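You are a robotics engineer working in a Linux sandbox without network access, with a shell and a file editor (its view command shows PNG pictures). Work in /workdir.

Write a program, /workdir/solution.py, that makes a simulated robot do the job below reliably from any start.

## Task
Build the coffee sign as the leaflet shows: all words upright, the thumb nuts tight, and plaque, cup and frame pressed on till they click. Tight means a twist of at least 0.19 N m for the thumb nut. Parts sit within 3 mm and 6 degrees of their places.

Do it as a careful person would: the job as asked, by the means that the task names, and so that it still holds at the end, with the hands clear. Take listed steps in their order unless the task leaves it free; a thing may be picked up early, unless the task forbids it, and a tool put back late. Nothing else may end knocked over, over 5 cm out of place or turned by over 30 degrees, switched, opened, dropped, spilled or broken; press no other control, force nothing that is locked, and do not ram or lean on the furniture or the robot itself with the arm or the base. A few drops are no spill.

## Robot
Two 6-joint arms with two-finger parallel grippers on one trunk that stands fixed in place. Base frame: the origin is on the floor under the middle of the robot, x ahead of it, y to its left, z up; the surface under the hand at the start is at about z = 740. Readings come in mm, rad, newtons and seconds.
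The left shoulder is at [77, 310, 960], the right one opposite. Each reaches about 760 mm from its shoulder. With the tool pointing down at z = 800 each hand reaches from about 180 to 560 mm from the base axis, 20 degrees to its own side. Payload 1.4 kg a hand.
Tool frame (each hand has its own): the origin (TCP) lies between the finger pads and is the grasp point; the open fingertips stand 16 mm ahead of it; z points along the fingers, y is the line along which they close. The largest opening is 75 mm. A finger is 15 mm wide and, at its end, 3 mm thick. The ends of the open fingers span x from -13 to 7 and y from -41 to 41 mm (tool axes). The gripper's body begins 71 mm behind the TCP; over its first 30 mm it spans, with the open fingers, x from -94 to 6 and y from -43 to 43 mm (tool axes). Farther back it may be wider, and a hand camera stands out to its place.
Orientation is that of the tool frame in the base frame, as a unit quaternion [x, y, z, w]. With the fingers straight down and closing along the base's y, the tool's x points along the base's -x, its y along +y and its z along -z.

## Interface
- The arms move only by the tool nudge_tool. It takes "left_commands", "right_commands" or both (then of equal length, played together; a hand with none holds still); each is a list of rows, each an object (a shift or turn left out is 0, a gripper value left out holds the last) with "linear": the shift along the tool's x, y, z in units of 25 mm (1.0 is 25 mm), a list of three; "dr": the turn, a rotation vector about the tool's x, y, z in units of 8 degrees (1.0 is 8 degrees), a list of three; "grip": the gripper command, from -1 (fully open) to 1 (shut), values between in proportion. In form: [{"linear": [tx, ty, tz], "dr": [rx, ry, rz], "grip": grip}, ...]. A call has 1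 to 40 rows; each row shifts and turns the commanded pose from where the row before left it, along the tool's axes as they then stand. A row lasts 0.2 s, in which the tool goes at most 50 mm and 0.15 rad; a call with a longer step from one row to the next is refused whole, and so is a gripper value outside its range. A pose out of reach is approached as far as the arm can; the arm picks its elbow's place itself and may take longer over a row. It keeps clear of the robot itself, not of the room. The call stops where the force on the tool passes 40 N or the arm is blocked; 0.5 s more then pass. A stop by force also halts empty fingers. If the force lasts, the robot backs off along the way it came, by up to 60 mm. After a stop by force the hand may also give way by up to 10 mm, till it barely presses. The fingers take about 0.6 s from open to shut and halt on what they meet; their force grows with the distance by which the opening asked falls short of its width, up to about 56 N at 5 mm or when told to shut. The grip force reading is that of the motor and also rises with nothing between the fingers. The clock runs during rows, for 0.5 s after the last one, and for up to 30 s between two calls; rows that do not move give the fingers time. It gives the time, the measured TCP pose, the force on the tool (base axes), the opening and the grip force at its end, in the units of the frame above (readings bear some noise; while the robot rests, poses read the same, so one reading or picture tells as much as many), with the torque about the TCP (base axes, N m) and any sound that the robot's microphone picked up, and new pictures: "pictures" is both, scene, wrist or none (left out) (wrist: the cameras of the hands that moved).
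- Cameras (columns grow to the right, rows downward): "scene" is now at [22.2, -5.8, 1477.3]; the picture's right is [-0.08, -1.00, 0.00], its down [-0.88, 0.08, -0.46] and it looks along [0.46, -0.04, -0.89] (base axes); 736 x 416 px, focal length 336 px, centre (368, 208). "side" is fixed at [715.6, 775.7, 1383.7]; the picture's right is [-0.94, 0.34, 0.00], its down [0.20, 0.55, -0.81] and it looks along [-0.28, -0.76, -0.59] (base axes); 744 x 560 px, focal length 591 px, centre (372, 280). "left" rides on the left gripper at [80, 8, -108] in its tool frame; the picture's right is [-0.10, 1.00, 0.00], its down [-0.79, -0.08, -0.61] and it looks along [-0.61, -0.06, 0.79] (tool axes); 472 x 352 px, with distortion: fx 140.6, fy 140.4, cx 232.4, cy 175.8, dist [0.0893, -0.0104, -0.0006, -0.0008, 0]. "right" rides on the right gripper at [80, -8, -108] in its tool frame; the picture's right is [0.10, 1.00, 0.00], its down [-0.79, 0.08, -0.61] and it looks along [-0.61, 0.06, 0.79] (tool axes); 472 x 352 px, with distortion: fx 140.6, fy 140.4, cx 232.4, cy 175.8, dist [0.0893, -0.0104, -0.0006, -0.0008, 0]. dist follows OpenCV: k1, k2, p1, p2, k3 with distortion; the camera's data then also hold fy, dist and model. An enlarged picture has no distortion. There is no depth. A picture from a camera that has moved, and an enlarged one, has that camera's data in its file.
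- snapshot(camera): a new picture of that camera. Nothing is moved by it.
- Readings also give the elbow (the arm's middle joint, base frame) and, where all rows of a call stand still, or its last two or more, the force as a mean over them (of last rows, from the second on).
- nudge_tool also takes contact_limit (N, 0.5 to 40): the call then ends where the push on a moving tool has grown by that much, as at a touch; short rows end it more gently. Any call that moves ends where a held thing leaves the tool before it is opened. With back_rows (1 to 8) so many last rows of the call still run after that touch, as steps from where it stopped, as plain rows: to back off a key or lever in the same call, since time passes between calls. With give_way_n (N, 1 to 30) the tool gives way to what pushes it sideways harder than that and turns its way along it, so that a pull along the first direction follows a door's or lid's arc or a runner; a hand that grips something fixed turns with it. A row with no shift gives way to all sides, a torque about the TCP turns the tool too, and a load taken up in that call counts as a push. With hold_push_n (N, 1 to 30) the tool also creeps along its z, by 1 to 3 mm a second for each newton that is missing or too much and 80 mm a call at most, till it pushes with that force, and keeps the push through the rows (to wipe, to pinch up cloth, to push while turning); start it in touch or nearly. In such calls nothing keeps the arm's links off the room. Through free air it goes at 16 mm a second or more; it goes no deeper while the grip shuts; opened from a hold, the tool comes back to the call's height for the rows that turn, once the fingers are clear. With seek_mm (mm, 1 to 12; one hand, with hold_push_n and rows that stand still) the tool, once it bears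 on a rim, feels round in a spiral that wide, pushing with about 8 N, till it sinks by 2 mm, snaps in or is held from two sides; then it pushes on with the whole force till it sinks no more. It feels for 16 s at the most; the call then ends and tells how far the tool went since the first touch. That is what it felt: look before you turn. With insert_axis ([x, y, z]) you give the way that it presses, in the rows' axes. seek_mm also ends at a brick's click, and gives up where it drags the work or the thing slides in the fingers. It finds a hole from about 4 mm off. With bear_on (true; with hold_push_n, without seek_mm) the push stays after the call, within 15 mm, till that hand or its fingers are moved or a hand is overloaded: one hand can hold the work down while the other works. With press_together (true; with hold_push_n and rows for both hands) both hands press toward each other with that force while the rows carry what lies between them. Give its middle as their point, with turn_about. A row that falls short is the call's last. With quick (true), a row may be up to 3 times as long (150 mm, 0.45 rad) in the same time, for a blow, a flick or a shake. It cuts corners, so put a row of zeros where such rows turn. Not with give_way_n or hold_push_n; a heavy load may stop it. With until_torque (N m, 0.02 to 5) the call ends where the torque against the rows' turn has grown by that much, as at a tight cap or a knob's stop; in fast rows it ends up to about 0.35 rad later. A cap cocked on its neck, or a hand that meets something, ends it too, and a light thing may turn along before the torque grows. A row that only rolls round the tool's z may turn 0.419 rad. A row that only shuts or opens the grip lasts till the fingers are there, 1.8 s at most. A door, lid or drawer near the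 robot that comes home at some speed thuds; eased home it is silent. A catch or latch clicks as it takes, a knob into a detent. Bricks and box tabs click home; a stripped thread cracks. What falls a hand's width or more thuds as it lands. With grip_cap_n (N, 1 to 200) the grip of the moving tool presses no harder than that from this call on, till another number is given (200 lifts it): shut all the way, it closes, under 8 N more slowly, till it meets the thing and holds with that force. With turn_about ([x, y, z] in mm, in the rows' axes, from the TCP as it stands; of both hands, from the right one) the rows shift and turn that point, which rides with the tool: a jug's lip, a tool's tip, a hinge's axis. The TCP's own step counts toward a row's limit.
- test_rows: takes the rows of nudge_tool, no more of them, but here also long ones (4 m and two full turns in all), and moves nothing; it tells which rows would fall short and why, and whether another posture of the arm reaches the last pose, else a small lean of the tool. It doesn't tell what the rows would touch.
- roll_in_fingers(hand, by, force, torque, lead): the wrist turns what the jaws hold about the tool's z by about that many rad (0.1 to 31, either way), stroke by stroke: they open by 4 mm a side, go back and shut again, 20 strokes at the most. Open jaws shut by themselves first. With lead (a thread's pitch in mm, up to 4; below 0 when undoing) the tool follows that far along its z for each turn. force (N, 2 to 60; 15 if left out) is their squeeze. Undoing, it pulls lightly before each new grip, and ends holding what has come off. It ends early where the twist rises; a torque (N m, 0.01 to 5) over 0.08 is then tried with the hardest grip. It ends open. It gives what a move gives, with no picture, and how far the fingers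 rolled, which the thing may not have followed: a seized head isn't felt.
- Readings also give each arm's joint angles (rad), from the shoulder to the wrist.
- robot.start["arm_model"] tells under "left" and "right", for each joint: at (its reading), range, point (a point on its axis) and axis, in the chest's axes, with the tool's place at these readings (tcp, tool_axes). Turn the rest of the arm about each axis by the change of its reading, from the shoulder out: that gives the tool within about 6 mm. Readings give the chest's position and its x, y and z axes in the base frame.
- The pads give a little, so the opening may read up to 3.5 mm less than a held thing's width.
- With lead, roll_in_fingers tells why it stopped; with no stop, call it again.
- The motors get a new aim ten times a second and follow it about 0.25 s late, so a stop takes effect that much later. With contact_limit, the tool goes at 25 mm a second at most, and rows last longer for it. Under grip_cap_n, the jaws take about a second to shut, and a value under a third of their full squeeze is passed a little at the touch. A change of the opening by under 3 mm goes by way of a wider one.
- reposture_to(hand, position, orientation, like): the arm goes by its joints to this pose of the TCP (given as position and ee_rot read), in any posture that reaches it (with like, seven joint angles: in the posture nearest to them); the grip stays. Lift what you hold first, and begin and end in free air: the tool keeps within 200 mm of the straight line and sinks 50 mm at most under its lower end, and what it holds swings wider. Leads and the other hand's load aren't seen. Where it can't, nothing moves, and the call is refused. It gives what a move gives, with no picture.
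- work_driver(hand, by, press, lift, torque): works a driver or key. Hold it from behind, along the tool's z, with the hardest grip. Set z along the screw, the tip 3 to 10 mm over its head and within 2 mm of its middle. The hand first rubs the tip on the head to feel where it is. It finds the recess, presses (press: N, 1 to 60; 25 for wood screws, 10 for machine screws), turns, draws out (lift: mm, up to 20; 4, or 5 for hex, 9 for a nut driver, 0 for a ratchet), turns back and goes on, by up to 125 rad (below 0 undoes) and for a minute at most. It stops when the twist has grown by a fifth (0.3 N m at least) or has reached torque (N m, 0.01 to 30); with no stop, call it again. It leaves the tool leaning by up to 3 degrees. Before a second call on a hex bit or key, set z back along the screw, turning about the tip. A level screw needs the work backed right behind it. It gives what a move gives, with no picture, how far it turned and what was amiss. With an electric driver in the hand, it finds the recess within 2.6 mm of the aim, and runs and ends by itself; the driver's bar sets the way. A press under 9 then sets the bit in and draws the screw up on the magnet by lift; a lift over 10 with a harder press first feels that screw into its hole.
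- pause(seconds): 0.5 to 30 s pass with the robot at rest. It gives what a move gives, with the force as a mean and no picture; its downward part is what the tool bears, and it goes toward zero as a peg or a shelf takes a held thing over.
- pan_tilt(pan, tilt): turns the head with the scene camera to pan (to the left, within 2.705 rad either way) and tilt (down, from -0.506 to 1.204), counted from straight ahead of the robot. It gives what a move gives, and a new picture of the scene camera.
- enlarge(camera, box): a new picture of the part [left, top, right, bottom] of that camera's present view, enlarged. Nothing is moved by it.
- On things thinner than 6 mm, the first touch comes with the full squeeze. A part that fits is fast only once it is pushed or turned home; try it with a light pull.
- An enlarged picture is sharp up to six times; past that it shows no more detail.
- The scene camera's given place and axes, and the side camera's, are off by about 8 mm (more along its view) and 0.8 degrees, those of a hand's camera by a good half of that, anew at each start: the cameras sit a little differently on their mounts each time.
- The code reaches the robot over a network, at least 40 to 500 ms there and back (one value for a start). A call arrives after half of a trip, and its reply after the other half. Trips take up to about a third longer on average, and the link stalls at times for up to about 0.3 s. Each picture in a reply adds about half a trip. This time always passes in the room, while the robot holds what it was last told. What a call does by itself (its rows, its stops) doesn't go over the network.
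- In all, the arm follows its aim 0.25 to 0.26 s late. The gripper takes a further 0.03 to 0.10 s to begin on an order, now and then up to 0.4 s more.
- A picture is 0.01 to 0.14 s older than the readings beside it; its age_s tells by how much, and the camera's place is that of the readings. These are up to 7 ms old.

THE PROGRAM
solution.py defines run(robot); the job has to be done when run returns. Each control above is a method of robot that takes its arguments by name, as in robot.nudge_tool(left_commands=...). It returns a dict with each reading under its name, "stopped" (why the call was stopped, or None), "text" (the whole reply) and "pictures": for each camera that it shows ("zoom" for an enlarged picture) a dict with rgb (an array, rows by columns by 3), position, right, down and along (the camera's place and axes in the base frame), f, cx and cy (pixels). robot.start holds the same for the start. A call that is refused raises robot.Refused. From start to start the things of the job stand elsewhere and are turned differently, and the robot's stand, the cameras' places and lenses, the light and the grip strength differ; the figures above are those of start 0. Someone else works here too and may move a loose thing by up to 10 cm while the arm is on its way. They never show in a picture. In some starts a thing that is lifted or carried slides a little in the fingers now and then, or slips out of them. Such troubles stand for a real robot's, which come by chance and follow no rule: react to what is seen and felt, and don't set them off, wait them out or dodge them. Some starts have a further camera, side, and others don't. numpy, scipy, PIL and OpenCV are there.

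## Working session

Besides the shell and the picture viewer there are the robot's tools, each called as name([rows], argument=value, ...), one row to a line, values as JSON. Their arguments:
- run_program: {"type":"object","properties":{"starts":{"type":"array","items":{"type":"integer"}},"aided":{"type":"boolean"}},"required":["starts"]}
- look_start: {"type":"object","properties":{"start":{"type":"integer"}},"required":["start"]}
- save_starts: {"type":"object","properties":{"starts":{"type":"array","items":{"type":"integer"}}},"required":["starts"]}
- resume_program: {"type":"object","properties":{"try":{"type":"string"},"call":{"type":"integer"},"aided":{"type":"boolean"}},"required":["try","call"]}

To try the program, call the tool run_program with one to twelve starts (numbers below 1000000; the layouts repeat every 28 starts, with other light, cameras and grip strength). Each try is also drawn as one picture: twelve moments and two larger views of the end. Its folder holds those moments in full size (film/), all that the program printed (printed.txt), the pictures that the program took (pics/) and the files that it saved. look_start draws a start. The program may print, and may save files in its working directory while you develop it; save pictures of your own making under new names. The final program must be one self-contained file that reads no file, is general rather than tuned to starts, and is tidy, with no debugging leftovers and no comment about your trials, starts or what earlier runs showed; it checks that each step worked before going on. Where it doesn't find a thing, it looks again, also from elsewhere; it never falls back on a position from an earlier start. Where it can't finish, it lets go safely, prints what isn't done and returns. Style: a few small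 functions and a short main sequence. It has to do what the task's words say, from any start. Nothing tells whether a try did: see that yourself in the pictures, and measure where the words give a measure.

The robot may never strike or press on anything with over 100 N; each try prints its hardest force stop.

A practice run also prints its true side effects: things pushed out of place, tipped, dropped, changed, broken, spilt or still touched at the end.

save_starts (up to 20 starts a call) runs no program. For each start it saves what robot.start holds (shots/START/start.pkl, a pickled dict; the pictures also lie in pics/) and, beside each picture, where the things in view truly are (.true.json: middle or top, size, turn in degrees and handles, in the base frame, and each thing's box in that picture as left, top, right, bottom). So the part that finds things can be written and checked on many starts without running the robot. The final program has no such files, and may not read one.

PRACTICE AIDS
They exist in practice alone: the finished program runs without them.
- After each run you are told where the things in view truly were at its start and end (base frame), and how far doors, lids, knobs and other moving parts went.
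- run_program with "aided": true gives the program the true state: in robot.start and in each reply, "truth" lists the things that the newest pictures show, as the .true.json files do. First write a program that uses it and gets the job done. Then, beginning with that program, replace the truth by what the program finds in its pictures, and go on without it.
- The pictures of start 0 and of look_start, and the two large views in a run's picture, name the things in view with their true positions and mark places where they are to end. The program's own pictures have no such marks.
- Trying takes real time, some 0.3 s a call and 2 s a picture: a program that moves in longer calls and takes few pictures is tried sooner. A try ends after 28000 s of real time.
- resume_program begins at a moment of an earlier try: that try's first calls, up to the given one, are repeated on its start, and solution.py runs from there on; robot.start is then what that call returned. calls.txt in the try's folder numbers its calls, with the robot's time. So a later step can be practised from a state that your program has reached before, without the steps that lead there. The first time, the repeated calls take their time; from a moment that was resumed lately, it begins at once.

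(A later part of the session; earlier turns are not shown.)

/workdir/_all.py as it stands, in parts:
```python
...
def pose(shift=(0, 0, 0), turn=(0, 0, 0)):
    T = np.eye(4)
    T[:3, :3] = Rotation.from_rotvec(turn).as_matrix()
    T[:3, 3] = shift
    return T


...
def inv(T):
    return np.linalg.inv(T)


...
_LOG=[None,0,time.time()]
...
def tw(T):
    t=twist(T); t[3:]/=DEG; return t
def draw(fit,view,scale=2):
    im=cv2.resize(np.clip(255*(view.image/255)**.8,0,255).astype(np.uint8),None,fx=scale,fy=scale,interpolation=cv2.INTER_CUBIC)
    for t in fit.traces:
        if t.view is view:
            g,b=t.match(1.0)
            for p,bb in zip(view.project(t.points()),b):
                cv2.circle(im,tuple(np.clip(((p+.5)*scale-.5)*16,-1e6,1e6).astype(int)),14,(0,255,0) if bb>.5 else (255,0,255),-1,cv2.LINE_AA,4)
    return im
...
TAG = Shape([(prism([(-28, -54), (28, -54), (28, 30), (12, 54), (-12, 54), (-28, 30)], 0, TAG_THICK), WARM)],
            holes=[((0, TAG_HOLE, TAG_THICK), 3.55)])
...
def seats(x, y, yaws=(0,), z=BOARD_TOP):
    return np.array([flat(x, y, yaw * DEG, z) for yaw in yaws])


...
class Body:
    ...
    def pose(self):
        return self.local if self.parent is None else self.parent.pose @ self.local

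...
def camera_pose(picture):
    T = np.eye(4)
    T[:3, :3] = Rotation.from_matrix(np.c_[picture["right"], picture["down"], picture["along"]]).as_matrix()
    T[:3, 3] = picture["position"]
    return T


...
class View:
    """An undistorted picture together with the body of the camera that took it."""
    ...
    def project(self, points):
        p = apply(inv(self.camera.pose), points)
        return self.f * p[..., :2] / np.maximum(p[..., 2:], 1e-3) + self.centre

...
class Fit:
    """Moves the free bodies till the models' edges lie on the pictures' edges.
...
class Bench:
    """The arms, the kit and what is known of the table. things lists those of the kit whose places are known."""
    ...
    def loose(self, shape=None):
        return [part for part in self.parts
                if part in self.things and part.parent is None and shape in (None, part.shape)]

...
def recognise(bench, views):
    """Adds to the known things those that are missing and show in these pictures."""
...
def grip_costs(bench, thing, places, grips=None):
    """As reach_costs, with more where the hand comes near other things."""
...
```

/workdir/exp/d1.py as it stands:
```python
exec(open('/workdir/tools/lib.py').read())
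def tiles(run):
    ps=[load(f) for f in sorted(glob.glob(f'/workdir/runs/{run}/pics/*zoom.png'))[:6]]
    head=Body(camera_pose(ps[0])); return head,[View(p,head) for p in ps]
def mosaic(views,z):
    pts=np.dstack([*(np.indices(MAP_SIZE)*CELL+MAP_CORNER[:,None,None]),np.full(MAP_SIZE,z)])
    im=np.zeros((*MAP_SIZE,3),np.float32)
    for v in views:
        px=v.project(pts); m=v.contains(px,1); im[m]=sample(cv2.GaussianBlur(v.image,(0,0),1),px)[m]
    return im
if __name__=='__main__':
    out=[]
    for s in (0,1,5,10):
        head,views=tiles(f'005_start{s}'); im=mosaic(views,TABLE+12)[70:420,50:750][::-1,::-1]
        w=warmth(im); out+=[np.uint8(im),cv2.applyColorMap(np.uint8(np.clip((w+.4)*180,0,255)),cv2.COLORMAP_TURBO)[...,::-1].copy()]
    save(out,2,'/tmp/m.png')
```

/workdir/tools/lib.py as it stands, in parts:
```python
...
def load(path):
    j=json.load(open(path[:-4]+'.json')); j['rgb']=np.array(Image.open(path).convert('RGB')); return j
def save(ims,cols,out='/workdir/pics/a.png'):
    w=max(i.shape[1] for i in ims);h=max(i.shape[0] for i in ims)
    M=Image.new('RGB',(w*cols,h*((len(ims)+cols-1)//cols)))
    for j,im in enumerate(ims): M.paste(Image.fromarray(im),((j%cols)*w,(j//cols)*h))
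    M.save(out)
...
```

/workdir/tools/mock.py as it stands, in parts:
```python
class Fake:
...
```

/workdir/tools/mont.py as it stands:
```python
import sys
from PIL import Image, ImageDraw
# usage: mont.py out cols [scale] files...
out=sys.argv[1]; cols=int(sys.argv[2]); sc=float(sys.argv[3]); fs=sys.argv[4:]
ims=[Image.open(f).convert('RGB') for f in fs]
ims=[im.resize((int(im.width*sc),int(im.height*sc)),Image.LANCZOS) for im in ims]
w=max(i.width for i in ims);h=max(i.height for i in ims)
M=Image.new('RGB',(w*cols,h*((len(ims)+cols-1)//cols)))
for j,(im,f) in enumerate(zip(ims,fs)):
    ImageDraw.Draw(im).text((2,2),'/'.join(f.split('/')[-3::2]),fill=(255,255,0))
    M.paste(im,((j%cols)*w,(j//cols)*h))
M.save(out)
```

run_program(starts=[200,201,202,203,204,205,206,207,208,209,210,221])

```text
start 200: the program ran to its end; ended at 2513 s after 1182 calls; force stops 0; side effects: none; picture: runs/045_start200/film.png
truly, at the start (base frame, mm): sign board middle [488.0, 8.0, 758.0], turned -91.0 degrees; letter tag middle [337.0, 392.0, 745.0], turned 100.0 degrees; letter tag middle [511.0, 399.0, 745.0], turned 62.0 degrees; letter tag middle [488.0, 233.0, 745.0], turned 118.0 degrees; long frame rail middle [418.0, -168.0, 747.0], turned -1.0 degrees; short frame rail middle [505.0, -314.0, 747.0], turned 110.0 degrees; long frame rail middle [431.0, -224.0, 747.0], turned -4.0 degrees; short frame rail middle [505.0, -397.0, 747.0], turned -93.0 degrees; word plaque middle [299.0, 41.0, 747.0], turned -69.0 degrees; cup ornament middle [231.0, -104.0, 747.0], turned 2.0 degrees; thumb nut middle [288.0, -96.0, 747.0], turned -135.0 degrees; thumb nut middle [247.0, 306.0, 747.0], turned -106.0 degrees; thumb nut middle [306.0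, 195.0, 747.0], turned 172.0 degrees; partition wall middle [331.0, -493.0, 783.0], turned -90.0 degrees; end wall middle [386.0, -493.0, 787.0], turned -90.0 degrees; leaflet middle [729.0, -91.0, 873.0], turned -96.0 degrees
truly, at the end (base frame, mm): sign board middle [439.0, -9.0, 758.0], turned -102.0 degrees; letter tag middle [474.0, 63.0, 759.0], turned -102.0 degrees; letter tag middle [458.0, -13.0, 759.0], turned -103.0 degrees; letter tag middle [441.0, -89.0, 759.0], turned -102.0 degrees; long frame rail middle [529.0, -28.0, 761.0], turned 78.0 degrees; short frame rail middle [467.0, 121.0, 761.0], turned -102.0 degrees; long frame rail middle [349.0, 11.0, 761.0], turned 78.0 degrees; short frame rail middle [411.0, -138.0, 761.0], turned -102.0 degrees; word plaque middle [385.0, 35.0, 761.0], turned -102.0 degrees; cup ornament middle [361.0, -75.0, 761.0], turned -103.0 degrees; thumb nut middle [478.0, -97.0, 772.0], turned 122.0 degrees; thumb nut middle [511.0, 55.0, 772.0], turned -51.0 degrees; thumb nut middle [495.0, -21.0, 772.0], turned 67.0 degrees; partition wall middle [331.0, -493.0, 783.0], turned -90.0 degrees; porch railing middle [331.0, -607.0, 767.0], turned -90.0 degrees; end wall middle [386.0, -493.0, 787.0], turned -90.0 degrees
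The sign is built.

start 201: the program ran to its end; ended at 2346 s after 1150 calls; force stops 0; side effects: none; picture: runs/045_start201/film.png
truly, at the start (base frame, mm): sign board middle [543.0, -41.0, 758.0], turned -87.0 degrees; letter tag middle [582.0, 160.0, 745.0], turned -102.0 degrees; letter tag middle [582.0, 366.0, 745.0], turned 20.0 degrees; letter tag middle [580.0, 260.0, 745.0], turned -87.0 degrees; long frame rail middle [489.0, -233.0, 747.0], turned 3.0 degrees; short frame rail middle [494.0, -318.0, 747.0], turned -81.0 degrees; long frame rail middle [525.0, -272.0, 747.0], turned 0.0 degrees; short frame rail middle [665.0, -394.0, 747.0], turned 52.0 degrees; word plaque middle [354.0, 84.0, 747.0], turned 45.0 degrees; cup ornament middle [446.0, -389.0, 747.0], turned -101.0 degrees; thumb nut middle [393.0, 215.0, 747.0], turned 43.0 degrees; thumb nut middle [464.0, 290.0, 747.0], turned 166.0 degrees; thumb nut middle [444.0, 227.0, 747.0], turned -140.0 degrees; partition wall middle [431.0, -543.0, 783.0], turned -90.0 degrees; end wall middle [486.0, -543.0, 787.0], turned -90.0 degrees
truly, at the end (base frame, mm): sign board middle [431.0, -43.0, 758.0], turned -92.0 degrees; letter tag middle [452.0, 33.0, 759.0], turned -92.0 degrees; letter tag middle [450.0, -44.0, 759.0], turned -92.0 degrees; letter tag middle [448.0, -123.0, 759.0], turned -92.0 degrees; long frame rail middle [339.0, -41.0, 761.0], turned 88.0 degrees; short frame rail middle [427.0, -176.0, 761.0], turned -92.0 degrees; long frame rail middle [524.0, -46.0, 761.0], turned 88.0 degrees; short frame rail middle [435.0, 89.0, 761.0], turned 88.0 degrees; word plaque middle [370.0, -10.0, 761.0], turned -92.0 degrees; cup ornament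 middle [367.0, -123.0, 761.0], turned -92.0 degrees; thumb nut middle [486.0, -123.0, 772.0], turned -45.0 degrees; thumb nut middle [490.0, 33.0, 772.0], turned -178.0 degrees; thumb nut middle [488.0, -45.0, 772.0], turned 169.0 degrees; partition wall middle [431.0, -543.0, 783.0], turned -90.0 degrees; porch railing middle [431.0, -657.0, 767.0], turned -90.0 degrees; end wall middle [486.0, -543.0, 787.0], turned -90.0 degrees
Mishap: the CO nut is not where it should be.
The sign is built.

start 202: the program ran to its end; ended at 2689 s after 1231 calls; force stops 0; side effects: none; picture: runs/045_start202/film.png
truly, at the start (base frame, mm): sign board middle [506.0, 35.0, 758.0], turned -90.0 degrees; letter tag middle [532.0, 227.0, 745.0], turned -85.0 degrees; letter tag middle [421.0, 441.0, 745.0], turned -93.0 degrees; letter tag middle [311.0, 337.0, 745.0], turned -175.0 degrees; long frame rail middle [459.0, -156.0, 747.0], turned -1.0 degrees; short frame rail middle [549.0, -279.0, 747.0], turned -90.0 degrees; long frame rail middle [482.0, -226.0, 747.0], turned 0.0 degrees; short frame rail middle [438.0, -379.0, 747.0], turned -66.0 degrees; word plaque middle [358.0, -59.0, 747.0], turned 79.0 degrees; cup ornament middle [416.0, 280.0, 747.0], turned 27.0 degrees; thumb nut middle [289.0, 147.0, 747.0], turned -73.0 degrees; thumb nut middle [547.0, 305.0, 747.0], turned 156.0 degrees; thumb nut middle [532.0, 362.0, 747.0], turned -41.0 degrees; partition wall middle [381.0, -493.0, 783.0], turned -90.0 degrees; end wall middle [436.0, -493.0, 787.0], turned -90.0 degrees; porch railing middle [381.0, -607.0, 767.0], turned -90.0 degrees
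truly, at the end (base frame, mm): sign board middle [450.0, 28.0, 758.0], turned -97.0 degrees; letter tag middle [479.0, 103.0, 759.0], turned -98.0 degrees; letter tag middle [469.0, 26.0, 759.0], turned -97.0 degrees; letter tag middle [460.0, -51.0, 759.0], turned -96.0 degrees; long frame rail middle [542.0, 17.0, 761.0], turned 83.0 degrees; short frame rail middle [467.0, 160.0, 761.0], turned 83.0 degrees; long frame rail middle [359.0, 40.0, 761.0], turned 83.0 degrees; short frame rail middle [434.0, -103.0, 761.0], turned -97.0 degrees; word plaque middle [393.0, 68.0, 761.0], turned -97.0 degrees; cup ornament middle [379.0, -44.0, 761.0], turned -97.0 degrees; thumb nut middle [497.0, -56.0, 772.0], turned 162.0 degrees; thumb nut middle [507.0, 21.0, 772.0], turned 71.0 degrees; thumb nut middle [516.0, 99.0, 772.0], turned -80.0 degrees; partition wall middle [381.0, -493.0, 783.0], turned -90.0 degrees; porch railing middle [381.0, -607.0, 767.0], turned -90.0 degrees; end wall middle [436.0, -493.0, 787.0], turned -90.0 degrees
Mishap: the FF nut is not where it should be.
The sign is built.

start 203: the program ran to its end; ended at 2706 s after 1281 calls; force stops 0; side effects: none; picture: runs/045_start203/film.png
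truly, at the start (base frame, mm): sign board middle [500.0, -37.0, 758.0], turned -91.0 degrees; letter tag middle [556.0, 177.0, 745.0], turned -94.0 degrees; letter tag middle [556.0, 366.0, 745.0], turned -86.0 degrees; letter tag middle [552.0, 266.0, 745.0], turned -94.0 degrees; long frame rail middle [484.0, -230.0, 747.0], turned 4.0 degrees; short frame rail middle [294.0, -127.0, 747.0], turned -13.0 degrees; long frame rail middle [484.0, -329.0, 747.0], turned -21.0 degrees; short frame rail middle [556.0, -460.0, 747.0], turned 85.0 degrees; word plaque middle [336.0, 45.0, 747.0], turned 100.0 degrees; cup ornament middle [259.0, 41.0, 747.0], turned -178.0 degrees; thumb nut middle [417.0, 358.0, 747.0], turned 159.0 degrees; thumb nut middle [302.0, 225.0, 747.0], turned -23.0 degrees; thumb nut middle [421.0, 142.0, 747.0], turned -23.0 degrees
truly, at the end (base frame, mm): sign board middle [442.0, -33.0, 758.0], turned -90.0 degrees; letter tag middle [460.0, 45.0, 759.0], turned -90.0 degrees; letter tag middle [461.0, -33.0, 759.0], turned -90.0 degrees; letter tag middle [462.0, -111.0, 759.0], turned -90.0 degrees; long frame rail middle [350.0, -34.0, 761.0], turned 90.0 degrees; short frame rail middle [441.0, 100.0, 761.0], turned 90.0 degrees; long frame rail middle [535.0, -32.0, 761.0], turned 90.0 degrees; short frame rail middle [443.0, -165.0, 761.0], turned 90.0 degrees; word plaque middle [380.0, -1.0, 761.0], turned -90.0 degrees; cup ornament middle [381.0, -114.0, 761.0], turned -90.0 degrees; thumb nut middle [499.0, -32.0, 772.0], turned 173.0 degrees; thumb nut middle [499.0, 46.0, 772.0], turned -71.0 degrees; thumb nut middle [500.0, -110.0, 772.0], turned -69.0 degrees; partition wall middle [381.0, -543.0, 783.0], turned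 -90.0 degrees; end wall middle [436.0, -543.0, 787.0], turned -90.0 degrees; porch railing middle [381.0, -657.0, 767.0], turned -90.0 degrees
The sign is built.

start 204: the program ran to its end; ended at 2695 s after 1198 calls; force stops 5, the hardest at 48 N; side effects: none; picture: runs/045_start204/film.png
truly, at the start (base frame, mm): sign board middle [444.0, 61.0, 758.0], turned -96.0 degrees; letter tag middle [539.0, 260.0, 745.0], turned -90.0 degrees; letter tag middle [320.0, 468.0, 745.0], turned -95.0 degrees; letter tag middle [596.0, 397.0, 745.0], turned -74.0 degrees; long frame rail middle [458.0, -124.0, 747.0], turned 175.0 degrees; short frame rail middle [481.0, -230.0, 747.0], turned -95.0 degrees; long frame rail middle [496.0, -186.0, 747.0], turned 3.0 degrees; short frame rail middle [550.0, -293.0, 747.0], turned 99.0 degrees; word plaque middle [274.0, 109.0, 747.0], turned -68.0 degrees; cup ornament middle [347.0, -326.0, 747.0], turned 63.0 degrees; thumb nut middle [296.0, 278.0, 747.0], turned 26.0 degrees; thumb nut middle [360.0, 340.0, 747.0], turned -103.0 degrees; thumb nut middle [506.0, 346.0, 747.0], turned 74.0 degrees; leaflet middle [727.0, 116.0, 873.0], turned -87.0 degrees; partition wall middle [331.0, -443.0, 783.0], turned -90.0 degrees; end wall middle [386.0, -443.0, 787.0], turned -90.0 degrees
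truly, at the end (base frame, mm): sign board middle [442.0, 58.0, 758.0], turned -101.0 degrees; letter tag middle [476.0, 130.0, 759.0], turned -102.0 degrees; letter tag middle [461.0, 54.0, 759.0], turned -102.0 degrees; letter tag middle [445.0, -23.0, 759.0], turned -101.0 degrees; long frame rail middle [533.0, 40.0, 761.0], turned -101.0 degrees; short frame rail middle [416.0, -72.0, 761.0], turned -101.0 degrees; long frame rail middle [351.0, 76.0, 761.0], turned 79.0 degrees; short frame rail middle [468.0, 188.0, 761.0], turned -102.0 degrees; word plaque middle [388.0, 101.0, 761.0], turned -101.0 degrees; cup ornament middle [365.0, -9.0, 761.0], turned -102.0 degrees; thumb nut middle [513.0, 123.0, 772.0], turned 4.0 degrees; thumb nut middle [483.0, -30.0, 772.0], turned 171.0 degrees; thumb nut middle [498.0, 47.0, 772.0], turned -99.0 degrees; partition wall middle [327.0, -446.0, 784.0], turned -90.0 degrees; porch railing middle [331.0, -559.0, 767.0], turned -90.0 degrees; model bed middle [281.0, -675.0, 758.0], turned -95.0 degrees
Mishap: the EE tag slipped out of the fingers.
Mishap: the EE tag is not where it should be.
Mishap: something lies under the cup.
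The sign is built.

start 205: the program ran to its end; ended at 2684 s after 1345 calls; force stops 0; side effects: none; picture: runs/045_start205/film.png
truly, at the start (base frame, mm): sign board middle [578.0, -49.0, 758.0], turned -87.0 degrees; letter tag middle [499.0, 182.0, 745.0], turned 95.0 degrees; letter tag middle [520.0, 370.0, 745.0], turned -8.0 degrees; letter tag middle [558.0, 260.0, 745.0], turned -89.0 degrees; long frame rail middle [491.0, -224.0, 747.0], turned -2.0 degrees; short frame rail middle [409.0, -380.0, 747.0], turned 94.0 degrees; long frame rail middle [481.0, -290.0, 747.0], turned -4.0 degrees; short frame rail middle [685.0, -381.0, 747.0], turned -76.0 degrees; word plaque middle [367.0, -29.0, 747.0], turned -99.0 degrees; cup ornament middle [410.0, -151.0, 747.0], turned -90.0 degrees; thumb nut middle [392.0, 189.0, 747.0], turned -173.0 degrees; thumb nut middle [598.0, 345.0, 747.0], turned -134.0 degrees; thumb nut middle [625.0, 198.0, 747.0], turned -160.0 degrees
truly, at the end (base frame, mm): sign board middle [444.0, -58.0, 758.0], turned -89.0 degrees; letter tag middle [463.0, 20.0, 759.0], turned -90.0 degrees; letter tag middle [464.0, -58.0, 759.0], turned -90.0 degrees; letter tag middle [464.0, -136.0, 759.0], turned -89.0 degrees; long frame rail middle [537.0, -57.0, 761.0], turned 90.0 degrees; short frame rail middle [446.0, -191.0, 761.0], turned 90.0 degrees; long frame rail middle [352.0, -59.0, 761.0], turned 90.0 degrees; short frame rail middle [443.0, 74.0, 761.0], turned -90.0 degrees; word plaque middle [382.0, -27.0, 761.0], turned -90.0 degrees; cup ornament middle [383.0, -140.0, 761.0], turned -90.0 degrees; thumb nut middle [502.0, -136.0, 772.0], turned 44.0 degrees; thumb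 nut middle [501.0, 20.0, 772.0], turned 139.0 degrees; thumb nut middle [501.0, -58.0, 772.0], turned 113.0 degrees; partition wall middle [431.0, -543.0, 783.0], turned -90.0 degrees; porch railing middle [431.0, -657.0, 767.0], turned -90.0 degrees; end wall middle [486.0, -543.0, 787.0], turned -90.0 degrees
Mishap: the EE tag slipped out of the fingers.
The sign is built.

start 206: the program ran to its end; ended at 740 s after 396 calls; force stops 0; side effects: none; picture: runs/045_start206/film.png
truly, at the start (base frame, mm): sign board middle [557.0, 72.0, 758.0], turned -93.0 degrees; letter tag middle [554.0, 268.0, 745.0], turned -95.0 degrees; letter tag middle [704.0, 435.0, 745.0], turned 156.0 degrees; letter tag middle [550.0, 358.0, 745.0], turned -106.0 degrees; long frame rail middle [535.0, -114.0, 747.0], turned 8.0 degrees; short frame rail middle [334.0, -52.0, 747.0], turned -17.0 degrees; long frame rail middle [503.0, -189.0, 747.0], turned 6.0 degrees; short frame rail middle [535.0, -340.0, 747.0], turned 99.0 degrees; word plaque middle [410.0, 264.0, 747.0], turned 178.0 degrees; cup ornament middle [470.0, -243.0, 747.0], turned -179.0 degrees; thumb nut middle [341.0, 488.0, 747.0], turned -24.0 degrees; thumb nut middle [366.0, 94.0, 747.0], turned -68.0 degrees; thumb nut middle [417.0, 336.0, 747.0], turned 23.0 degrees
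truly, at the end (base frame, mm): sign board middle [439.0, 58.0, 758.0], turned -106.0 degrees; letter tag middle [479.0, 128.0, 759.0], turned -106.0 degrees; letter tag middle [542.0, 296.0, 753.0], turned 0.0 degrees; letter tag middle [550.0, 357.0, 745.0], turned -106.0 degrees; long frame rail middle [535.0, -114.0, 747.0], turned 8.0 degrees; short frame rail middle [385.0, 395.0, 747.0], turned 158.0 degrees; long frame rail middle [503.0, -189.0, 747.0], turned 6.0 degrees; short frame rail middle [535.0, -340.0, 747.0], turned 99.0 degrees; word plaque middle [410.0, 264.0, 747.0], turned 178.0 degrees; cup ornament middle [470.0, -243.0, 747.0], turned -179.0 degrees; thumb nut middle [341.0, 488.0, 747.0], turned -24.0 degrees; thumb nut middle [496.0, 459.0, 747.0], turned -101.0 degrees; thumb nut middle [417.0, 336.0, 747.0], turned 23.0 degrees; partition wall middle [431.0, -443.0, 783.0], turned -90.0 degrees; porch railing middle [431.0, -557.0, 767.0], turned -90.0 degrees; model bed middle [381.0, -675.0, 758.0], turned -95.0 degrees
Mishap: the FF tag slipped out of the fingers.
Mishap: the fingers do not get down at the FF tag.
Mishap: the FF tag slipped out of the fingers.
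Mishap: the fingers do not get down at the FF tag.
Mishap: the FF tag is not where it should be.
Mishap: no hand can get at the FF tag.
Not done: FF tag, EE tag, CO nut, FF nut, EE nut, cup, plaque, upper rail, lower rail, left rail, right rail.

start 207: the program ran to its end; ended at 2672 s after 1134 calls; force stops 0; side effects: none; picture: runs/045_start207/film.png
truly, at the start (base frame, mm): sign board middle [471.0, 19.0, 758.0], turned -82.0 degrees; letter tag middle [439.0, 272.0, 745.0], turned -91.0 degrees; letter tag middle [308.0, 379.0, 745.0], turned -57.0 degrees; letter tag middle [638.0, 302.0, 745.0], turned 72.0 degrees; long frame rail middle [436.0, -214.0, 747.0], turned -6.0 degrees; short frame rail middle [435.0, -277.0, 747.0], turned -82.0 degrees; long frame rail middle [421.0, -354.0, 747.0], turned -6.0 degrees; short frame rail middle [257.0, -224.0, 747.0], turned 5.0 degrees; word plaque middle [305.0, -49.0, 747.0], turned -83.0 degrees; cup ornament middle [285.0, 118.0, 747.0], turned 101.0 degrees; thumb nut middle [287.0, 181.0, 747.0], turned -144.0 degrees; thumb nut middle [574.0, 219.0, 747.0], turned -105.0 degrees; thumb nut middle [286.0, 271.0, 747.0], turned 97.0 degrees
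truly, at the end (base frame, mm): sign board middle [450.0, 13.0, 758.0], turned -94.0 degrees; letter tag middle [475.0, 89.0, 759.0], turned -95.0 degrees; letter tag middle [469.0, 12.0, 759.0], turned -94.0 degrees; letter tag middle [463.0, -66.0, 759.0], turned -94.0 degrees; long frame rail middle [358.0, 21.0, 761.0], turned 86.0 degrees; short frame rail middle [440.0, -119.0, 761.0], turned -94.0 degrees; long frame rail middle [542.0, 6.0, 761.0], turned 86.0 degrees; short frame rail middle [461.0, 145.0, 761.0], turned 86.0 degrees; word plaque middle [391.0, 50.0, 761.0], turned -94.0 degrees; cup ornament middle [382.0, -62.0, 761.0], turned -95.0 degrees; thumb nut middle [501.0, -69.0, 772.0], turned 77.0 degrees; thumb nut middle [507.0, 9.0, 772.0], turned 169.0 degrees; thumb nut middle [513.0, 87.0, 772.0], turned -136.0 degrees; partition wall middle [331.0, -493.0, 783.0], turned -90.0 degrees; porch railing middle [331.0, -607.0, 767.0], turned -90.0 degrees; end wall middle [386.0, -493.0, 787.0], turned -90.0 degrees
Mishap: the CO nut is not where it should be.
The sign is built.

start 208: the program ran to its end; ended at 3513 s after 1423 calls; force stops 0; side effects: none; picture: runs/045_start208/film.png
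truly, at the start (base frame, mm): sign board middle [528.0, -32.0, 758.0], turned -78.0 degrees; letter tag middle [558.0, 188.0, 745.0], turned -68.0 degrees; letter tag middle [601.0, 348.0, 745.0], turned -179.0 degrees; letter tag middle [417.0, 323.0, 745.0], turned 19.0 degrees; long frame rail middle [588.0, -403.0, 747.0], turned -177.0 degrees; short frame rail middle [419.0, -295.0, 747.0], turned -83.0 degrees; long frame rail middle [479.0, -244.0, 747.0], turned 0.0 degrees; short frame rail middle [623.0, -324.0, 747.0], turned -104.0 degrees; word plaque middle [349.0, 74.0, 747.0], turned 107.0 degrees; cup ornament middle [323.0, 174.0, 747.0], turned 167.0 degrees; thumb nut middle [407.0, 234.0, 747.0], turned 177.0 degrees; thumb nut middle [478.0, 443.0, 747.0], turned 43.0 degrees; thumb nut middle [416.0, 179.0, 747.0], turned 18.0 degrees
truly, at the end (base frame, mm): sign board middle [450.0, -41.0, 758.0], turned -84.0 degrees; letter tag middle [460.0, 38.0, 759.0], turned -84.0 degrees; letter tag middle [469.0, -39.0, 759.0], turned -84.0 degrees; letter tag middle [478.0, -116.0, 759.0], turned -84.0 degrees; long frame rail middle [359.0, -51.0, 761.0], turned -84.0 degrees; short frame rail middle [465.0, -172.0, 761.0], turned -84.0 degrees; long frame rail middle [542.0, -30.0, 761.0], turned 96.0 degrees; short frame rail middle [436.0, 91.0, 761.0], turned -84.0 degrees; word plaque middle [385.0, -16.0, 761.0], turned -84.0 degrees; cup ornament middle [398.0, -128.0, 761.0], turned -84.0 degrees; thumb nut middle [507.0, -34.0, 772.0], turned 96.0 degrees; thumb nut middle [499.0, 43.0, 772.0], turned 149.0 degrees; thumb nut middle [516.0, -112.0, 772.0], turned 145.0 degrees; partition wall middle [431.0, -493.0, 783.0],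 turned -90.0 degrees; porch railing middle [431.0, -607.0, 767.0], turned -90.0 degrees; end wall middle [486.0, -493.0, 787.0], turned -90.0 degrees
Mishap: the EE nut slipped out of the fingers.
The sign is built.

start 209: the program ran to its end; ended at 3007 s after 1433 calls; force stops 0; side effects: none; picture: runs/045_start209/film.png
truly, at the start (base frame, mm): sign board middle [520.0, -71.0, 758.0], turned -94.0 degrees; letter tag middle [513.0, 124.0, 745.0], turned -93.0 degrees; letter tag middle [426.0, 325.0, 745.0], turned 118.0 degrees; letter tag middle [503.0, 217.0, 745.0], turned -87.0 degrees; long frame rail middle [427.0, -256.0, 747.0], turned 3.0 degrees; short frame rail middle [495.0, -383.0, 747.0], turned -93.0 degrees; long frame rail middle [500.0, -316.0, 747.0], turned 4.0 degrees; short frame rail middle [378.0, -455.0, 747.0], turned -64.0 degrees; word plaque middle [301.0, 101.0, 747.0], turned 97.0 degrees; cup ornament middle [343.0, -69.0, 747.0], turned 14.0 degrees; thumb nut middle [407.0, 162.0, 747.0], turned 86.0 degrees; thumb nut middle [339.0, -209.0, 747.0], turned 145.0 degrees; thumb nut middle [389.0, 210.0, 747.0], turned 14.0 degrees; partition wall middle [381.0, -593.0, 783.0], turned -90.0 degrees
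truly, at the end (base frame, mm): sign board middle [451.0, -74.0, 758.0], turned -90.0 degrees; letter tag middle [470.0, 4.0, 759.0], turned -91.0 degrees; letter tag middle [470.0, -74.0, 759.0], turned -91.0 degrees; letter tag middle [469.0, -152.0, 759.0], turned -90.0 degrees; long frame rail middle [359.0, -73.0, 761.0], turned 89.0 degrees; short frame rail middle [452.0, 59.0, 761.0], turned -91.0 degrees; long frame rail middle [544.0, -74.0, 761.0], turned 89.0 degrees; short frame rail middle [450.0, -206.0, 761.0], turned -91.0 degrees; word plaque middle [389.0, -41.0, 761.0], turned -91.0 degrees; cup ornament middle [388.0, -154.0, 761.0], turned -91.0 degrees; thumb nut middle [508.0, -74.0, 772.0], turned -32.0 degrees; thumb nut middle [508.0, -152.0, 772.0], turned 49.0 degrees; thumb nut middle [509.0, 4.0, 772.0], turned -75.0 degrees; partition wall middle [381.0, -593.0, 783.0], turned -90.0 degrees; end wall middle [436.0, -593.0, 787.0], turned -90.0 degrees; porch railing middle [381.0, -707.0, 767.0], turned -90.0 degrees
Mishap: the FF tag slipped out of the fingers.
Mishap: the EE tag slipped out of the fingers.
The sign is built.

start 210: the program ran to its end; ended at 3482 s after 1455 calls; force stops 0; side effects: none; picture: runs/045_start210/film.png
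truly, at the start (base frame, mm): sign board middle [536.0, 42.0, 758.0], turned -103.0 degrees; letter tag middle [429.0, 409.0, 745.0], turned -144.0 degrees; letter tag middle [614.0, 437.0, 745.0], turned -96.0 degrees; letter tag middle [568.0, 300.0, 745.0], turned -94.0 degrees; long frame rail middle [551.0, -179.0, 747.0], turned 1.0 degrees; short frame rail middle [640.0, -317.0, 747.0], turned -96.0 degrees; long frame rail middle [578.0, -229.0, 747.0], turned -2.0 degrees; short frame rail middle [437.0, -331.0, 747.0], turned 60.0 degrees; word plaque middle [361.0, 65.0, 747.0], turned 75.0 degrees; cup ornament middle [351.0, -117.0, 747.0], turned 148.0 degrees; thumb nut middle [663.0, 359.0, 747.0], turned 102.0 degrees; thumb nut middle [435.0, 275.0, 747.0], turned -33.0 degrees; thumb nut middle [361.0, 223.0, 747.0], turned 139.0 degrees
truly, at the end (base frame, mm): sign board middle [445.0, 6.0, 758.0], turned -129.0 degrees; letter tag middle [509.0, 54.0, 759.0], turned -129.0 degrees; letter tag middle [460.0, -6.0, 759.0], turned -129.0 degrees; letter tag middle [412.0, -67.0, 759.0], turned -129.0 degrees; long frame rail middle [373.0, 63.0, 761.0], turned 52.0 degrees; short frame rail middle [528.0, 109.0, 761.0], turned 51.0 degrees; long frame rail middle [518.0, -52.0, 761.0], turned 51.0 degrees; short frame rail middle [363.0, -98.0, 761.0], turned 51.0 degrees; word plaque middle [417.0, 69.0, 761.0], turned -129.0 degrees; cup ornament middle [346.0, -19.0, 761.0], turned -129.0 degrees; thumb nut middle [441.0, -91.0, 772.0], turned -19.0 degrees; thumb nut middle [539.0, 31.0, 772.0], turned -166.0 degrees; thumb nut middle [490.0, -30.0, 772.0], turned 45.0 degrees; partition wall middle [431.0, -493.0, 783.0], turned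 -90.0 degrees; porch railing middle [431.0, -607.0, 767.0], turned -90.0 degrees; end wall middle [486.0, -493.0, 787.0], turned -90.0 degrees
Mishap: the FF nut slipped out of the fingers.
The sign is built.

start 221: the program ran to its end; ended at 2887 s after 1284 calls; force stops 0; side effects: none; picture: runs/045_start221/film.png
truly, at the start (base frame, mm): sign board middle [556.0, -122.0, 758.0], turned -89.0 degrees; letter tag middle [640.0, 115.0, 745.0], turned -64.0 degrees; letter tag middle [567.0, 313.0, 745.0], turned 7.0 degrees; letter tag middle [494.0, 164.0, 745.0], turned -102.0 degrees; long frame rail middle [564.0, -507.0, 747.0], turned -1.0 degrees; short frame rail middle [655.0, -413.0, 747.0], turned -82.0 degrees; long frame rail middle [482.0, -299.0, 747.0], turned -5.0 degrees; short frame rail middle [471.0, -397.0, 747.0], turned 104.0 degrees; word plaque middle [389.0, 35.0, 747.0], turned 83.0 degrees; cup ornament middle [353.0, -83.0, 747.0], turned 90.0 degrees; thumb nut middle [354.0, 342.0, 747.0], turned 27.0 degrees; thumb nut middle [340.0, 232.0, 747.0], turned -38.0 degrees; thumb nut middle [425.0, 338.0, 747.0], turned 83.0 degrees
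truly, at the end (base frame, mm): sign board middle [459.0, -116.0, 758.0], turned -96.0 degrees; letter tag middle [487.0, -41.0, 759.0], turned -96.0 degrees; letter tag middle [478.0, -118.0, 759.0], turned -96.0 degrees; letter tag middle [469.0, -196.0, 759.0], turned -96.0 degrees; long frame rail middle [367.0, -106.0, 761.0], turned 84.0 degrees; short frame rail middle [474.0, 16.0, 761.0], turned -97.0 degrees; long frame rail middle [551.0, -126.0, 761.0], turned 84.0 degrees; short frame rail middle [445.0, -248.0, 761.0], turned 83.0 degrees; word plaque middle [401.0, -77.0, 761.0], turned -96.0 degrees; cup ornament middle [389.0, -190.0, 761.0], turned -96.0 degrees; thumb nut middle [516.0, -122.0, 772.0], turned -48.0 degrees; thumb nut middle [507.0, -200.0, 772.0], turned -166.0 degrees; thumb nut middle [524.0, -44.0, 772.0], turned -20.0 degrees; partition wall middle [431.0, -593.0, 783.0], turned -90.0 degrees; end wall middle [486.0, -593.0, 787.0], turned -90.0 degrees; porch railing middle [431.0, -707.0, 767.0], turned -90.0 degrees
The sign is built.
```

View /workdir/runs/045_start206/film.png

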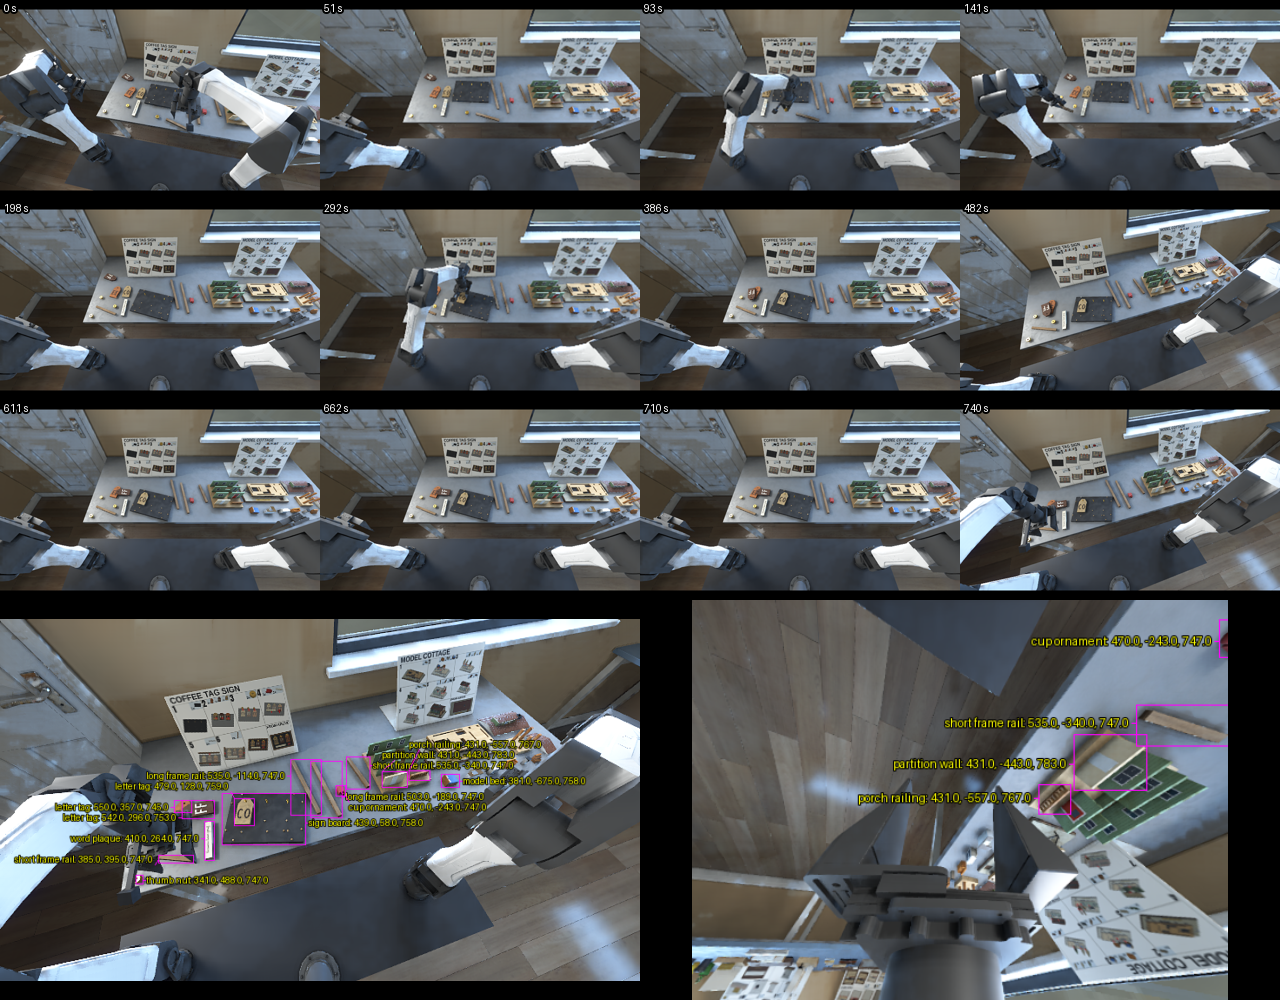

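```bash
cd /workdir; for s in 204 206; do echo == $s; grep pan_tilt runs/045_start$s/calls.txt | tr '\n' ';'; echo; ls runs/045_start$s/pics | grep scene.png | tr '\n' ' '; echo; grep -v -E 'nudge_tool$|enlarge$|pan_tilt$' runs/045_start$s/calls.txt | head; done; cat > tools/trail.py <<'E'
# tool poses behind the pictures of a run: run first last
exec(open('/workdir/tools/lib.py').read())
run,a,b=sys.argv[1],int(sys.argv[2]),int(sys.argv[3])
st=pickle.load(open('/workdir/shots/25/start.pkl','rb'))
loc={h:inv(pose(st[h+'_position'],Rotation.from_quat(st[h+'_ee_rot']).as_rotvec()))@camera_pose(st['pictures'][h]) for h in('left','right')}
for n,f in sorted((int(os.path.basename(f).split('_')[0]),f) for f in glob.glob(f'/workdir/runs/{run}/pics/*zoom.json')):
    j=json.load(open(f))
    if a<=n<=b and j['position'][2]<1300:
        T=camera_pose(j)@inv(loc[sys.argv[4]]); print(n,T[:3,3].round(),'z',T[:3,2],'x',T[:3,0])
E
python3 tools/trail.py 045_start206 150 500 left
```

```text
== 204
3 9.6 s pan_tilt;156 318.1 s pan_tilt;169 364.5 s pan_tilt;731 1797.0 s pan_tilt;748 1831.1 s pan_tilt;1192 2691.9 s pan_tilt;
000_scene.png 004_scene.png 1260_scene.png 187_scene.png 201_scene.png 792_scene.png 809_scene.png 
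== 206
3 9.1 s pan_tilt;92 197.8 s pan_tilt;165 341.5 s pan_tilt;187 385.8 s pan_tilt;194 399.1 s pan_tilt;201 410.6 s pan_tilt;224 455.5 s pan_tilt;231 469.1 s pan_tilt;238 481.6 s pan_tilt;264 532.9 s pan_tilt;271 544.9 s pan_tilt;278 554.7 s pan_tilt;307 611.1 s pan_tilt;314 623.9 s pan_tilt;321 632.7 s pan_tilt;340 661.7 s pan_tilt;347 675.0 s pan_tilt;354 686.3 s pan_tilt;370 710.0 s pan_tilt;377 719.8 s pan_tilt;384 728.6 s pan_tilt;
000_scene.png 004_scene.png 114_scene.png 195_scene.png 219_scene.png 226_scene.png 233_scene.png 257_scene.png 264_scene.png 271_scene.png 298_scene.png 305_scene.png 312_scene.png 342_scene.png 349_scene.png 356_scene.png 375_scene.png 382_scene.png 389_scene.png 405_scene.png 412_scene.png 419_scene.png 
151 [478. 125. 798.] z [ 0.17 -0.02 -0.99] x [-0.95  0.25 -0.17]
162 [479. 126. 798.] z [ 0.17 -0.02 -0.99] x [-0.95  0.25 -0.17]
167 [479. 126. 789.] z [ 0.17 -0.02 -0.99] x [-0.95  0.25 -0.17]
178 [479. 126. 772.] z [ 0.17 -0.02 -0.99] x [-0.95  0.25 -0.17]
182 [478. 128. 804.] z [ 0.17 -0.02 -0.99] x [-0.95  0.25 -0.17]
185 [741. 410. 808.] z [ 0.73  0.1  -0.67] x [-0.15  0.99 -0.01]
189 [740. 410. 772.] z [ 0.73  0.12 -0.67] x [-0.15  0.99  0.  ]
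204 [640. 440. 807.] z [ 0.33  0.62 -0.71] x [-0.35 -0.62 -0.7 ]
208 [640. 439. 779.] z [ 0.34  0.62 -0.71] x [-0.34 -0.62 -0.71]
210 [641. 436. 779.] z [ 0.34  0.62 -0.71] x [-0.34 -0.62 -0.71]
241 [262. 257. 955.] z [-0.01  0.04 -1.  ] x [-1.   -0.04  0.01]
242 [262. 257. 955.] z [-0.01  0.04 -1.  ] x [-1.   -0.03  0.01]
243 [262. 257. 955.] z [-0.01  0.04 -1.  ] x [-1.   -0.03  0.01]
244 [262. 257. 955.] z [-0.01  0.04 -1.  ] x [-1.   -0.03  0.01]
245 [262. 257. 955.] z [-0.01  0.04 -1.  ] x [-1.   -0.03  0.01]
249 [534. 386. 813.] z [ 0.15  0.07 -0.99] x [-0.96 -0.21 -0.16]
252 [526. 381. 775.] z [ 0.15  0.07 -0.99] x [-0.96 -0.24 -0.16]
279 [263. 259. 957.] z [-0.01  0.04 -1.  ] x [-1.   -0.03  0.01]
280 [263. 259. 957.] z [-0.01  0.04 -1.  ] x [-1.   -0.03  0.01]
281 [263. 259. 957.] z [-0.01  0.04 -1.  ] x [-1.   -0.03  0.01]
282 [263. 259. 957.] z [-0.01  0.04 -1.  ] x [-1.   -0.03  0.01]
283 [263. 259. 957.] z [-0.01  0.04 -1.  ] x [-1.   -0.03  0.01]
287 [534. 385. 811.] z [ 0.16  0.07 -0.98] x [-0.96 -0.21 -0.17]
290 [523. 380. 785.] z [ 0.15  0.05 -0.99] x [-0.96 -0.21 -0.16]
320 [260. 261. 956.] z [-0.01  0.04 -1.  ] x [-1.   -0.03  0.01]
321 [260. 261. 956.] z [-0.01  0.04 -1.  ] x [-1.   -0.04  0.01]
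322 [260. 261. 956.] z [-0.01  0.04 -1.  ] x [-1.   -0.04  0.01]
323 [260. 261. 956.] z [-0.01  0.04 -1.  ] x [-1.   -0.04  0.01]
324 [260. 261. 956.] z [-0.01  0.04 -1.  ] x [-1.   -0.04  0.01]
327 [572. 347. 813.] z [ 0.15  0.   -0.99] x [-0.96  0.24 -0.15]
334 [570. 351. 777.] z [ 0.15 -0.   -0.99] x [-0.96  0.24 -0.15]
337 [568. 348. 776.] z [ 0.16  0.   -0.99] x [-0.95  0.25 -0.16]
364 [262. 260. 958.] z [-0.01  0.04 -1.  ] x [-1.   -0.03  0.01]
365 [262. 260. 958.] z [-0.01  0.04 -1.  ] x [-1.   -0.03  0.01]
366 [262. 260. 958.] z [-0.01  0.04 -1.  ] x [-1.   -0.03  0.01]
367 [262. 260. 958.] z [-0.01  0.04 -1.  ] x [-1.   -0.03  0.01]
368 [262. 260. 958.] z [-0.01  0.04 -1.  ] x [-1.   -0.03  0.01]
371 [374. 563. 812.] z [-0.03  0.04 -1.  ] x [-1.   -0.03  0.03]
397 [263. 261. 959.] z [-0.01  0.04 -1.  ] x [-1.   -0.04  0.  ]
398 [263. 261. 959.] z [-0.01  0.04 -1.  ] x [-1.   -0.04  0.  ]
399 [263. 261. 959.] z [-0.01  0.04 -1.  ] x [-1.   -0.04  0.  ]
400 [263. 261. 959.] z [-0.01  0.04 -1.  ] x [-1.   -0.04  0.  ]
401 [263. 261. 959.] z [-0.01  0.04 -1.  ] x [-1.   -0.04  0.  ]
427 [261. 259. 958.] z [-0.01  0.04 -1.  ] x [-1.   -0.03  0.01]
428 [261. 259. 958.] z [-0.01  0.04 -1.  ] x [-1.   -0.03  0.01]
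429 [261. 259. 958.] z [-0.01  0.04 -1.  ] x [-1.   -0.03  0.01]
430 [261. 259. 958.] z [-0.01  0.04 -1.  ] x [-1.   -0.03  0.01]
431 [261. 259. 958.] z [-0.01  0.04 -1.  ] x [-1.   -0.03  0.01]
```

```bash
cd /workdir && P=runs/045_start206/pics; python3 tools/mont.py /tmp/m.png 4 1 $P/{249,252,287,290,327,337,371,364}_zoom.png; cat > exp/d13.py <<'E'
# offline: a run's surveys one after another:  run  firstpic[:seated]...
__name__='x'; exec(open('/workdir/exp/d1.py').read()); exec(open('/workdir/tools/mock.py').read())
import io
shot=lambda *a:''
run=sys.argv[1]; s=int(run.split('start')[1]); b=Bench(Fake(s)); out=[]
for arg in sys.argv[2:]:
    n,seated=map(int,arg.split(':')[:2]); cache=f'/tmp/sv_{run}_{n}.pkl'
    for p in b.parts[:seated]: p.parent,p.local=b.board,p.seats[0]
    if arg.endswith(':c') and os.path.exists(cache):
        b.head.local,ls=pickle.load(open(cache,'rb'))
        for t,l in zip([b.board,*b.parts],ls): t.local=l
        b.tabletop[:]=1; continue
    ps=[load(f'/workdir/runs/{run}/pics/{k:03d}_zoom.png') for k in range(n+1,n+7)]
    b.head.parent.local=camera_pose(ps[0]); views=[View(p,b.head) for p in ps]; b.things=[]; _LOG[0]=io.StringIO(); t0=time.time()
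    for p in b.parts: p.shape=p.upright
    recognise(b,views); b.tabletop[:]=1
    pickle.dump((b.head.local,[t.local for t in [b.board,*b.parts]]),open(cache,'wb'))
    print('==',n,round(time.time()-t0),'s missing',[p.name for p in b.parts if p not in b.things]); print('\n'.join(l for l in _LOG[0].getvalue().splitlines() if os.environ.get('W','TAG') in l or 'tags' in l))
    for t in b.loose(TAG): print(t.name,tw(t.pose),grip_costs(b,t,t.pose).min(),flush=True)
    c=np.array([*map(float,os.environ.get('C','550,340').split(',')),745]); v=max(views,key=lambda v:np.minimum(v.project(c),v.size-v.project(c)).min()); im=draw(Fit([v],b.things,{},reach=3),v); u=(2*v.project(c)).astype(int); r=260
    out.append(np.pad(im,((r,r),(r,r),(0,0)))[u[1]:u[1]+2*r,u[0]:u[0]+2*r])
save(out,3,'/tmp/a.png')
E
OMP_NUM_THREADS=1 python3 exp/d13.py 045_start206 4:0:c 114:0:c 195:1:c 219:1 257:1 298:1 342:1 | cut -c1-200
```

```text
== 4 10 s missing []
  find 3 [('TAG', 0.87, 705.0, 438.0, 156.0), ('TAG', 0.8, 550.0, 361.0, -106.0), ('TAG', 0.75, 553.0, 270.0, -95.0), ('TAG', 0.45, 792.0, -85.0, 180.0)]
  tags [[0.0, 0.79, -0.12], [0.0, -0.58, 0.12], [0.0, -0.82, -0.22]]
CO tag [553.26 270.94 740.     0.    -0.   -94.85] 0.16000000000000003
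FF tag [704.74 437.96 740.    -0.    -0.   155.75] 1000.0
EE tag [ 549.6   361.13  740.     -0.     -0.   -106.05] 0.16000000000000003
== 114 13 s missing []
  perched TAG 0.45 False [691.01 423.56 750.53   2.08   0.62 155.64]
  perched TAG 0.46 False [522.12 295.94 750.35   0.63   1.45  -4.58]
  perched TAG 0.18 True [521.02 280.23 750.43   1.04  -3.8  176.76]
  perched TAG 0.18 True [508.74 236.75 752.26   2.26   3.16 165.31]
  perched TAG 0.34 True [ 569.45  347.96  750.31   -1.08   -1.66 -106.65]
  perched TAG 0.33 True [371.63 305.71 749.34  -6.47  -7.56  -6.58]
  find 3 [('TAG', 0.86, 704.0, 438.0, 156.0), ('TAG', 0.81, 549.0, 361.0, -106.0), ('TAG', 0.78, 553.0, 271.0, -95.0), ('TAG', 0.45, 791.0, -85.0, 180.0)]
  tags [[0.0, 0.79, -0.12], [0.0, -0.58, 0.13], [0.0, -0.82, -0.22]]
CO tag [553.13 271.   740.     0.    -0.   -94.79] 0.16000000000000003
FF tag [704.53 438.37 740.    -0.    -0.   155.84] 1000.0
EE tag [ 549.4   361.37  740.     -0.     -0.   -106.04] 0.16000000000000003
== 195 6 s missing []
  find 2 [('TAG', 0.82, 550.0, 361.0, -106.0), ('TAG', 0.8, 653.0, 466.0, 149.0)]
  tags [[0.0, -0.58, 0.12], [0.0, 0.75, -0.14]]
FF tag [652.8  465.73 740.    -0.    -0.   148.77] 3.5420444444444446
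EE tag [ 549.55  361.18  740.      0.     -0.   -105.98] 0.16000000000000003
== 219 10 s missing []
  perched TAG 0.78 True [523.15 385.29 750.49  -0.7    0.15 100.22]
  perched TAG 0.43 True [ 552.62  365.76  750.4    10.02   -6.75 -171.94]
  perched TAG 0.37 False [521.57 365.16 750.48  -0.11   0.1   69.37]
  perched TAG 0.78 False [ 468.19  128.18  767.99   -3.06    0.07 -105.89]
  perched TAG 0.36 False [521.07 362.7  750.41   0.37  -0.91  73.99]
  perched TAG 0.24 True [498.23 406.89 752.61   1.57  -0.31  13.25]
  find 2 [('TAG', 0.74, 530.0, 391.0, 100.0), ('TAG', 0.45, 792.0, -84.0, 180.0), ('TAG', 0.52, 795.0, 234.0, 166.0)]
  tags [[0.0, 0.74, -0.11], [0.0, 0.69, -0.16]]
FF tag [791.27 -84.39 740.     0.     0.   179.79] 1000.0
EE tag [529.72 390.88 740.    -0.    -0.   100.23] 0.16000000000000003
== 257 10 s missing []
  perched TAG 0.51 False [776.97 -84.06 750.6   10.82   1.98 178.64]
  perched TAG 0.32 True [ 552.47  363.71  750.24    7.77    9.03 -165.92]
  perched TAG 0.34 False [ 783.08  -74.3   750.54    3.45    3.33 -174.45]
  perched TAG 0.61 True [ 543.75  358.17  749.03    0.59    5.51 -104.07]
  perched TAG 0.28 True [ 520.06  362.53  750.32   -3.03    2.52 -104.24]
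  perched TAG 0.39 True [786.1  -85.98 750.66   0.87  -3.2   -6.28]
  find 2 [('TAG', 0.74, 530.0, 391.0, 100.0), ('TAG', 0.45, 792.0, -84.0, 180.0), ('TAG', 0.51, 795.0, 234.0, 166.0)]
  tags [[0.0, 0.74, -0.1], [0.0, 0.54, -0.15]]
FF tag [530.08 390.95 740.    -0.    -0.   100.19] 0.16000000000000003
EE tag [791.21 -84.32 740.     0.     0.   179.66] 1000.0
== 298 10 s missing []
  perched TAG 0.67 True [ 543.03  356.17  748.83    5.13    6.71 -103.09]
  perched TAG 0.47 False [778.49 -84.22 750.74   6.75   2.37 178.81]
  perched TAG 0.44 False [782.97 -72.32 750.8   -3.39  -2.26  -4.95]
  perched TAG 0.47 False [778.61 -84.21 750.67   6.73   2.43 178.85]
  perched TAG 0.44 False [784.9  -72.43 750.47  -2.76  -4.18  -5.06]
  perched TAG 0.37 True [778.95 -34.09 750.4   -0.49   3.05   0.56]
  find 2 [('TAG', 0.74, 550.0, 361.0, -106.0), ('TAG', 0.45, 792.0, -84.0, 180.0)]
  tags [[0.0, 0.39, -0.06], [0.0, 0.55, -0.17]]
FF tag [791.6  -84.29 740.     0.     0.   179.76] 1000.0
EE tag [ 550.17  361.53  740.      0.     -0.   -105.85] 0.16000000000000003
== 342 11 s missing []
  perched TAG 0.47 False [778.77 -84.36 750.72   6.91   2.47 178.81]
  perched TAG 0.33 False [ 783.72  -74.25  750.51    3.86    3.48 -173.78]
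  perched TAG 0.78 False [ 468.38  128.01  768.12   -3.18   -0.01 -105.81]
  perched TAG 0.43 False [784.14 -84.41 750.77  -0.49  -3.66  -2.83]
  perched TAG 0.3 True [545.17 323.8  748.87  -2.5  -12.41 171.85]
  perched TAG 0.38 True [778.88 -34.22 750.31  -1.14   3.73  -0.04]
  find 2 [('TAG', 0.74, 550.0, 360.0, -106.0), ('TAG', 0.45, 792.0, -84.0, 180.0), ('TAG', 0.5, 795.0, 234.0, 166.0)]
  tags [[0.0, -0.01, 0.08], [0.0, 0.72, -0.15]]
FF tag [791.83 -84.49 740.     0.     0.   179.8 ] 1000.0
EE tag [ 550.13  360.44  740.      0.     -0.   -106.05] 0.16000000000000003
```

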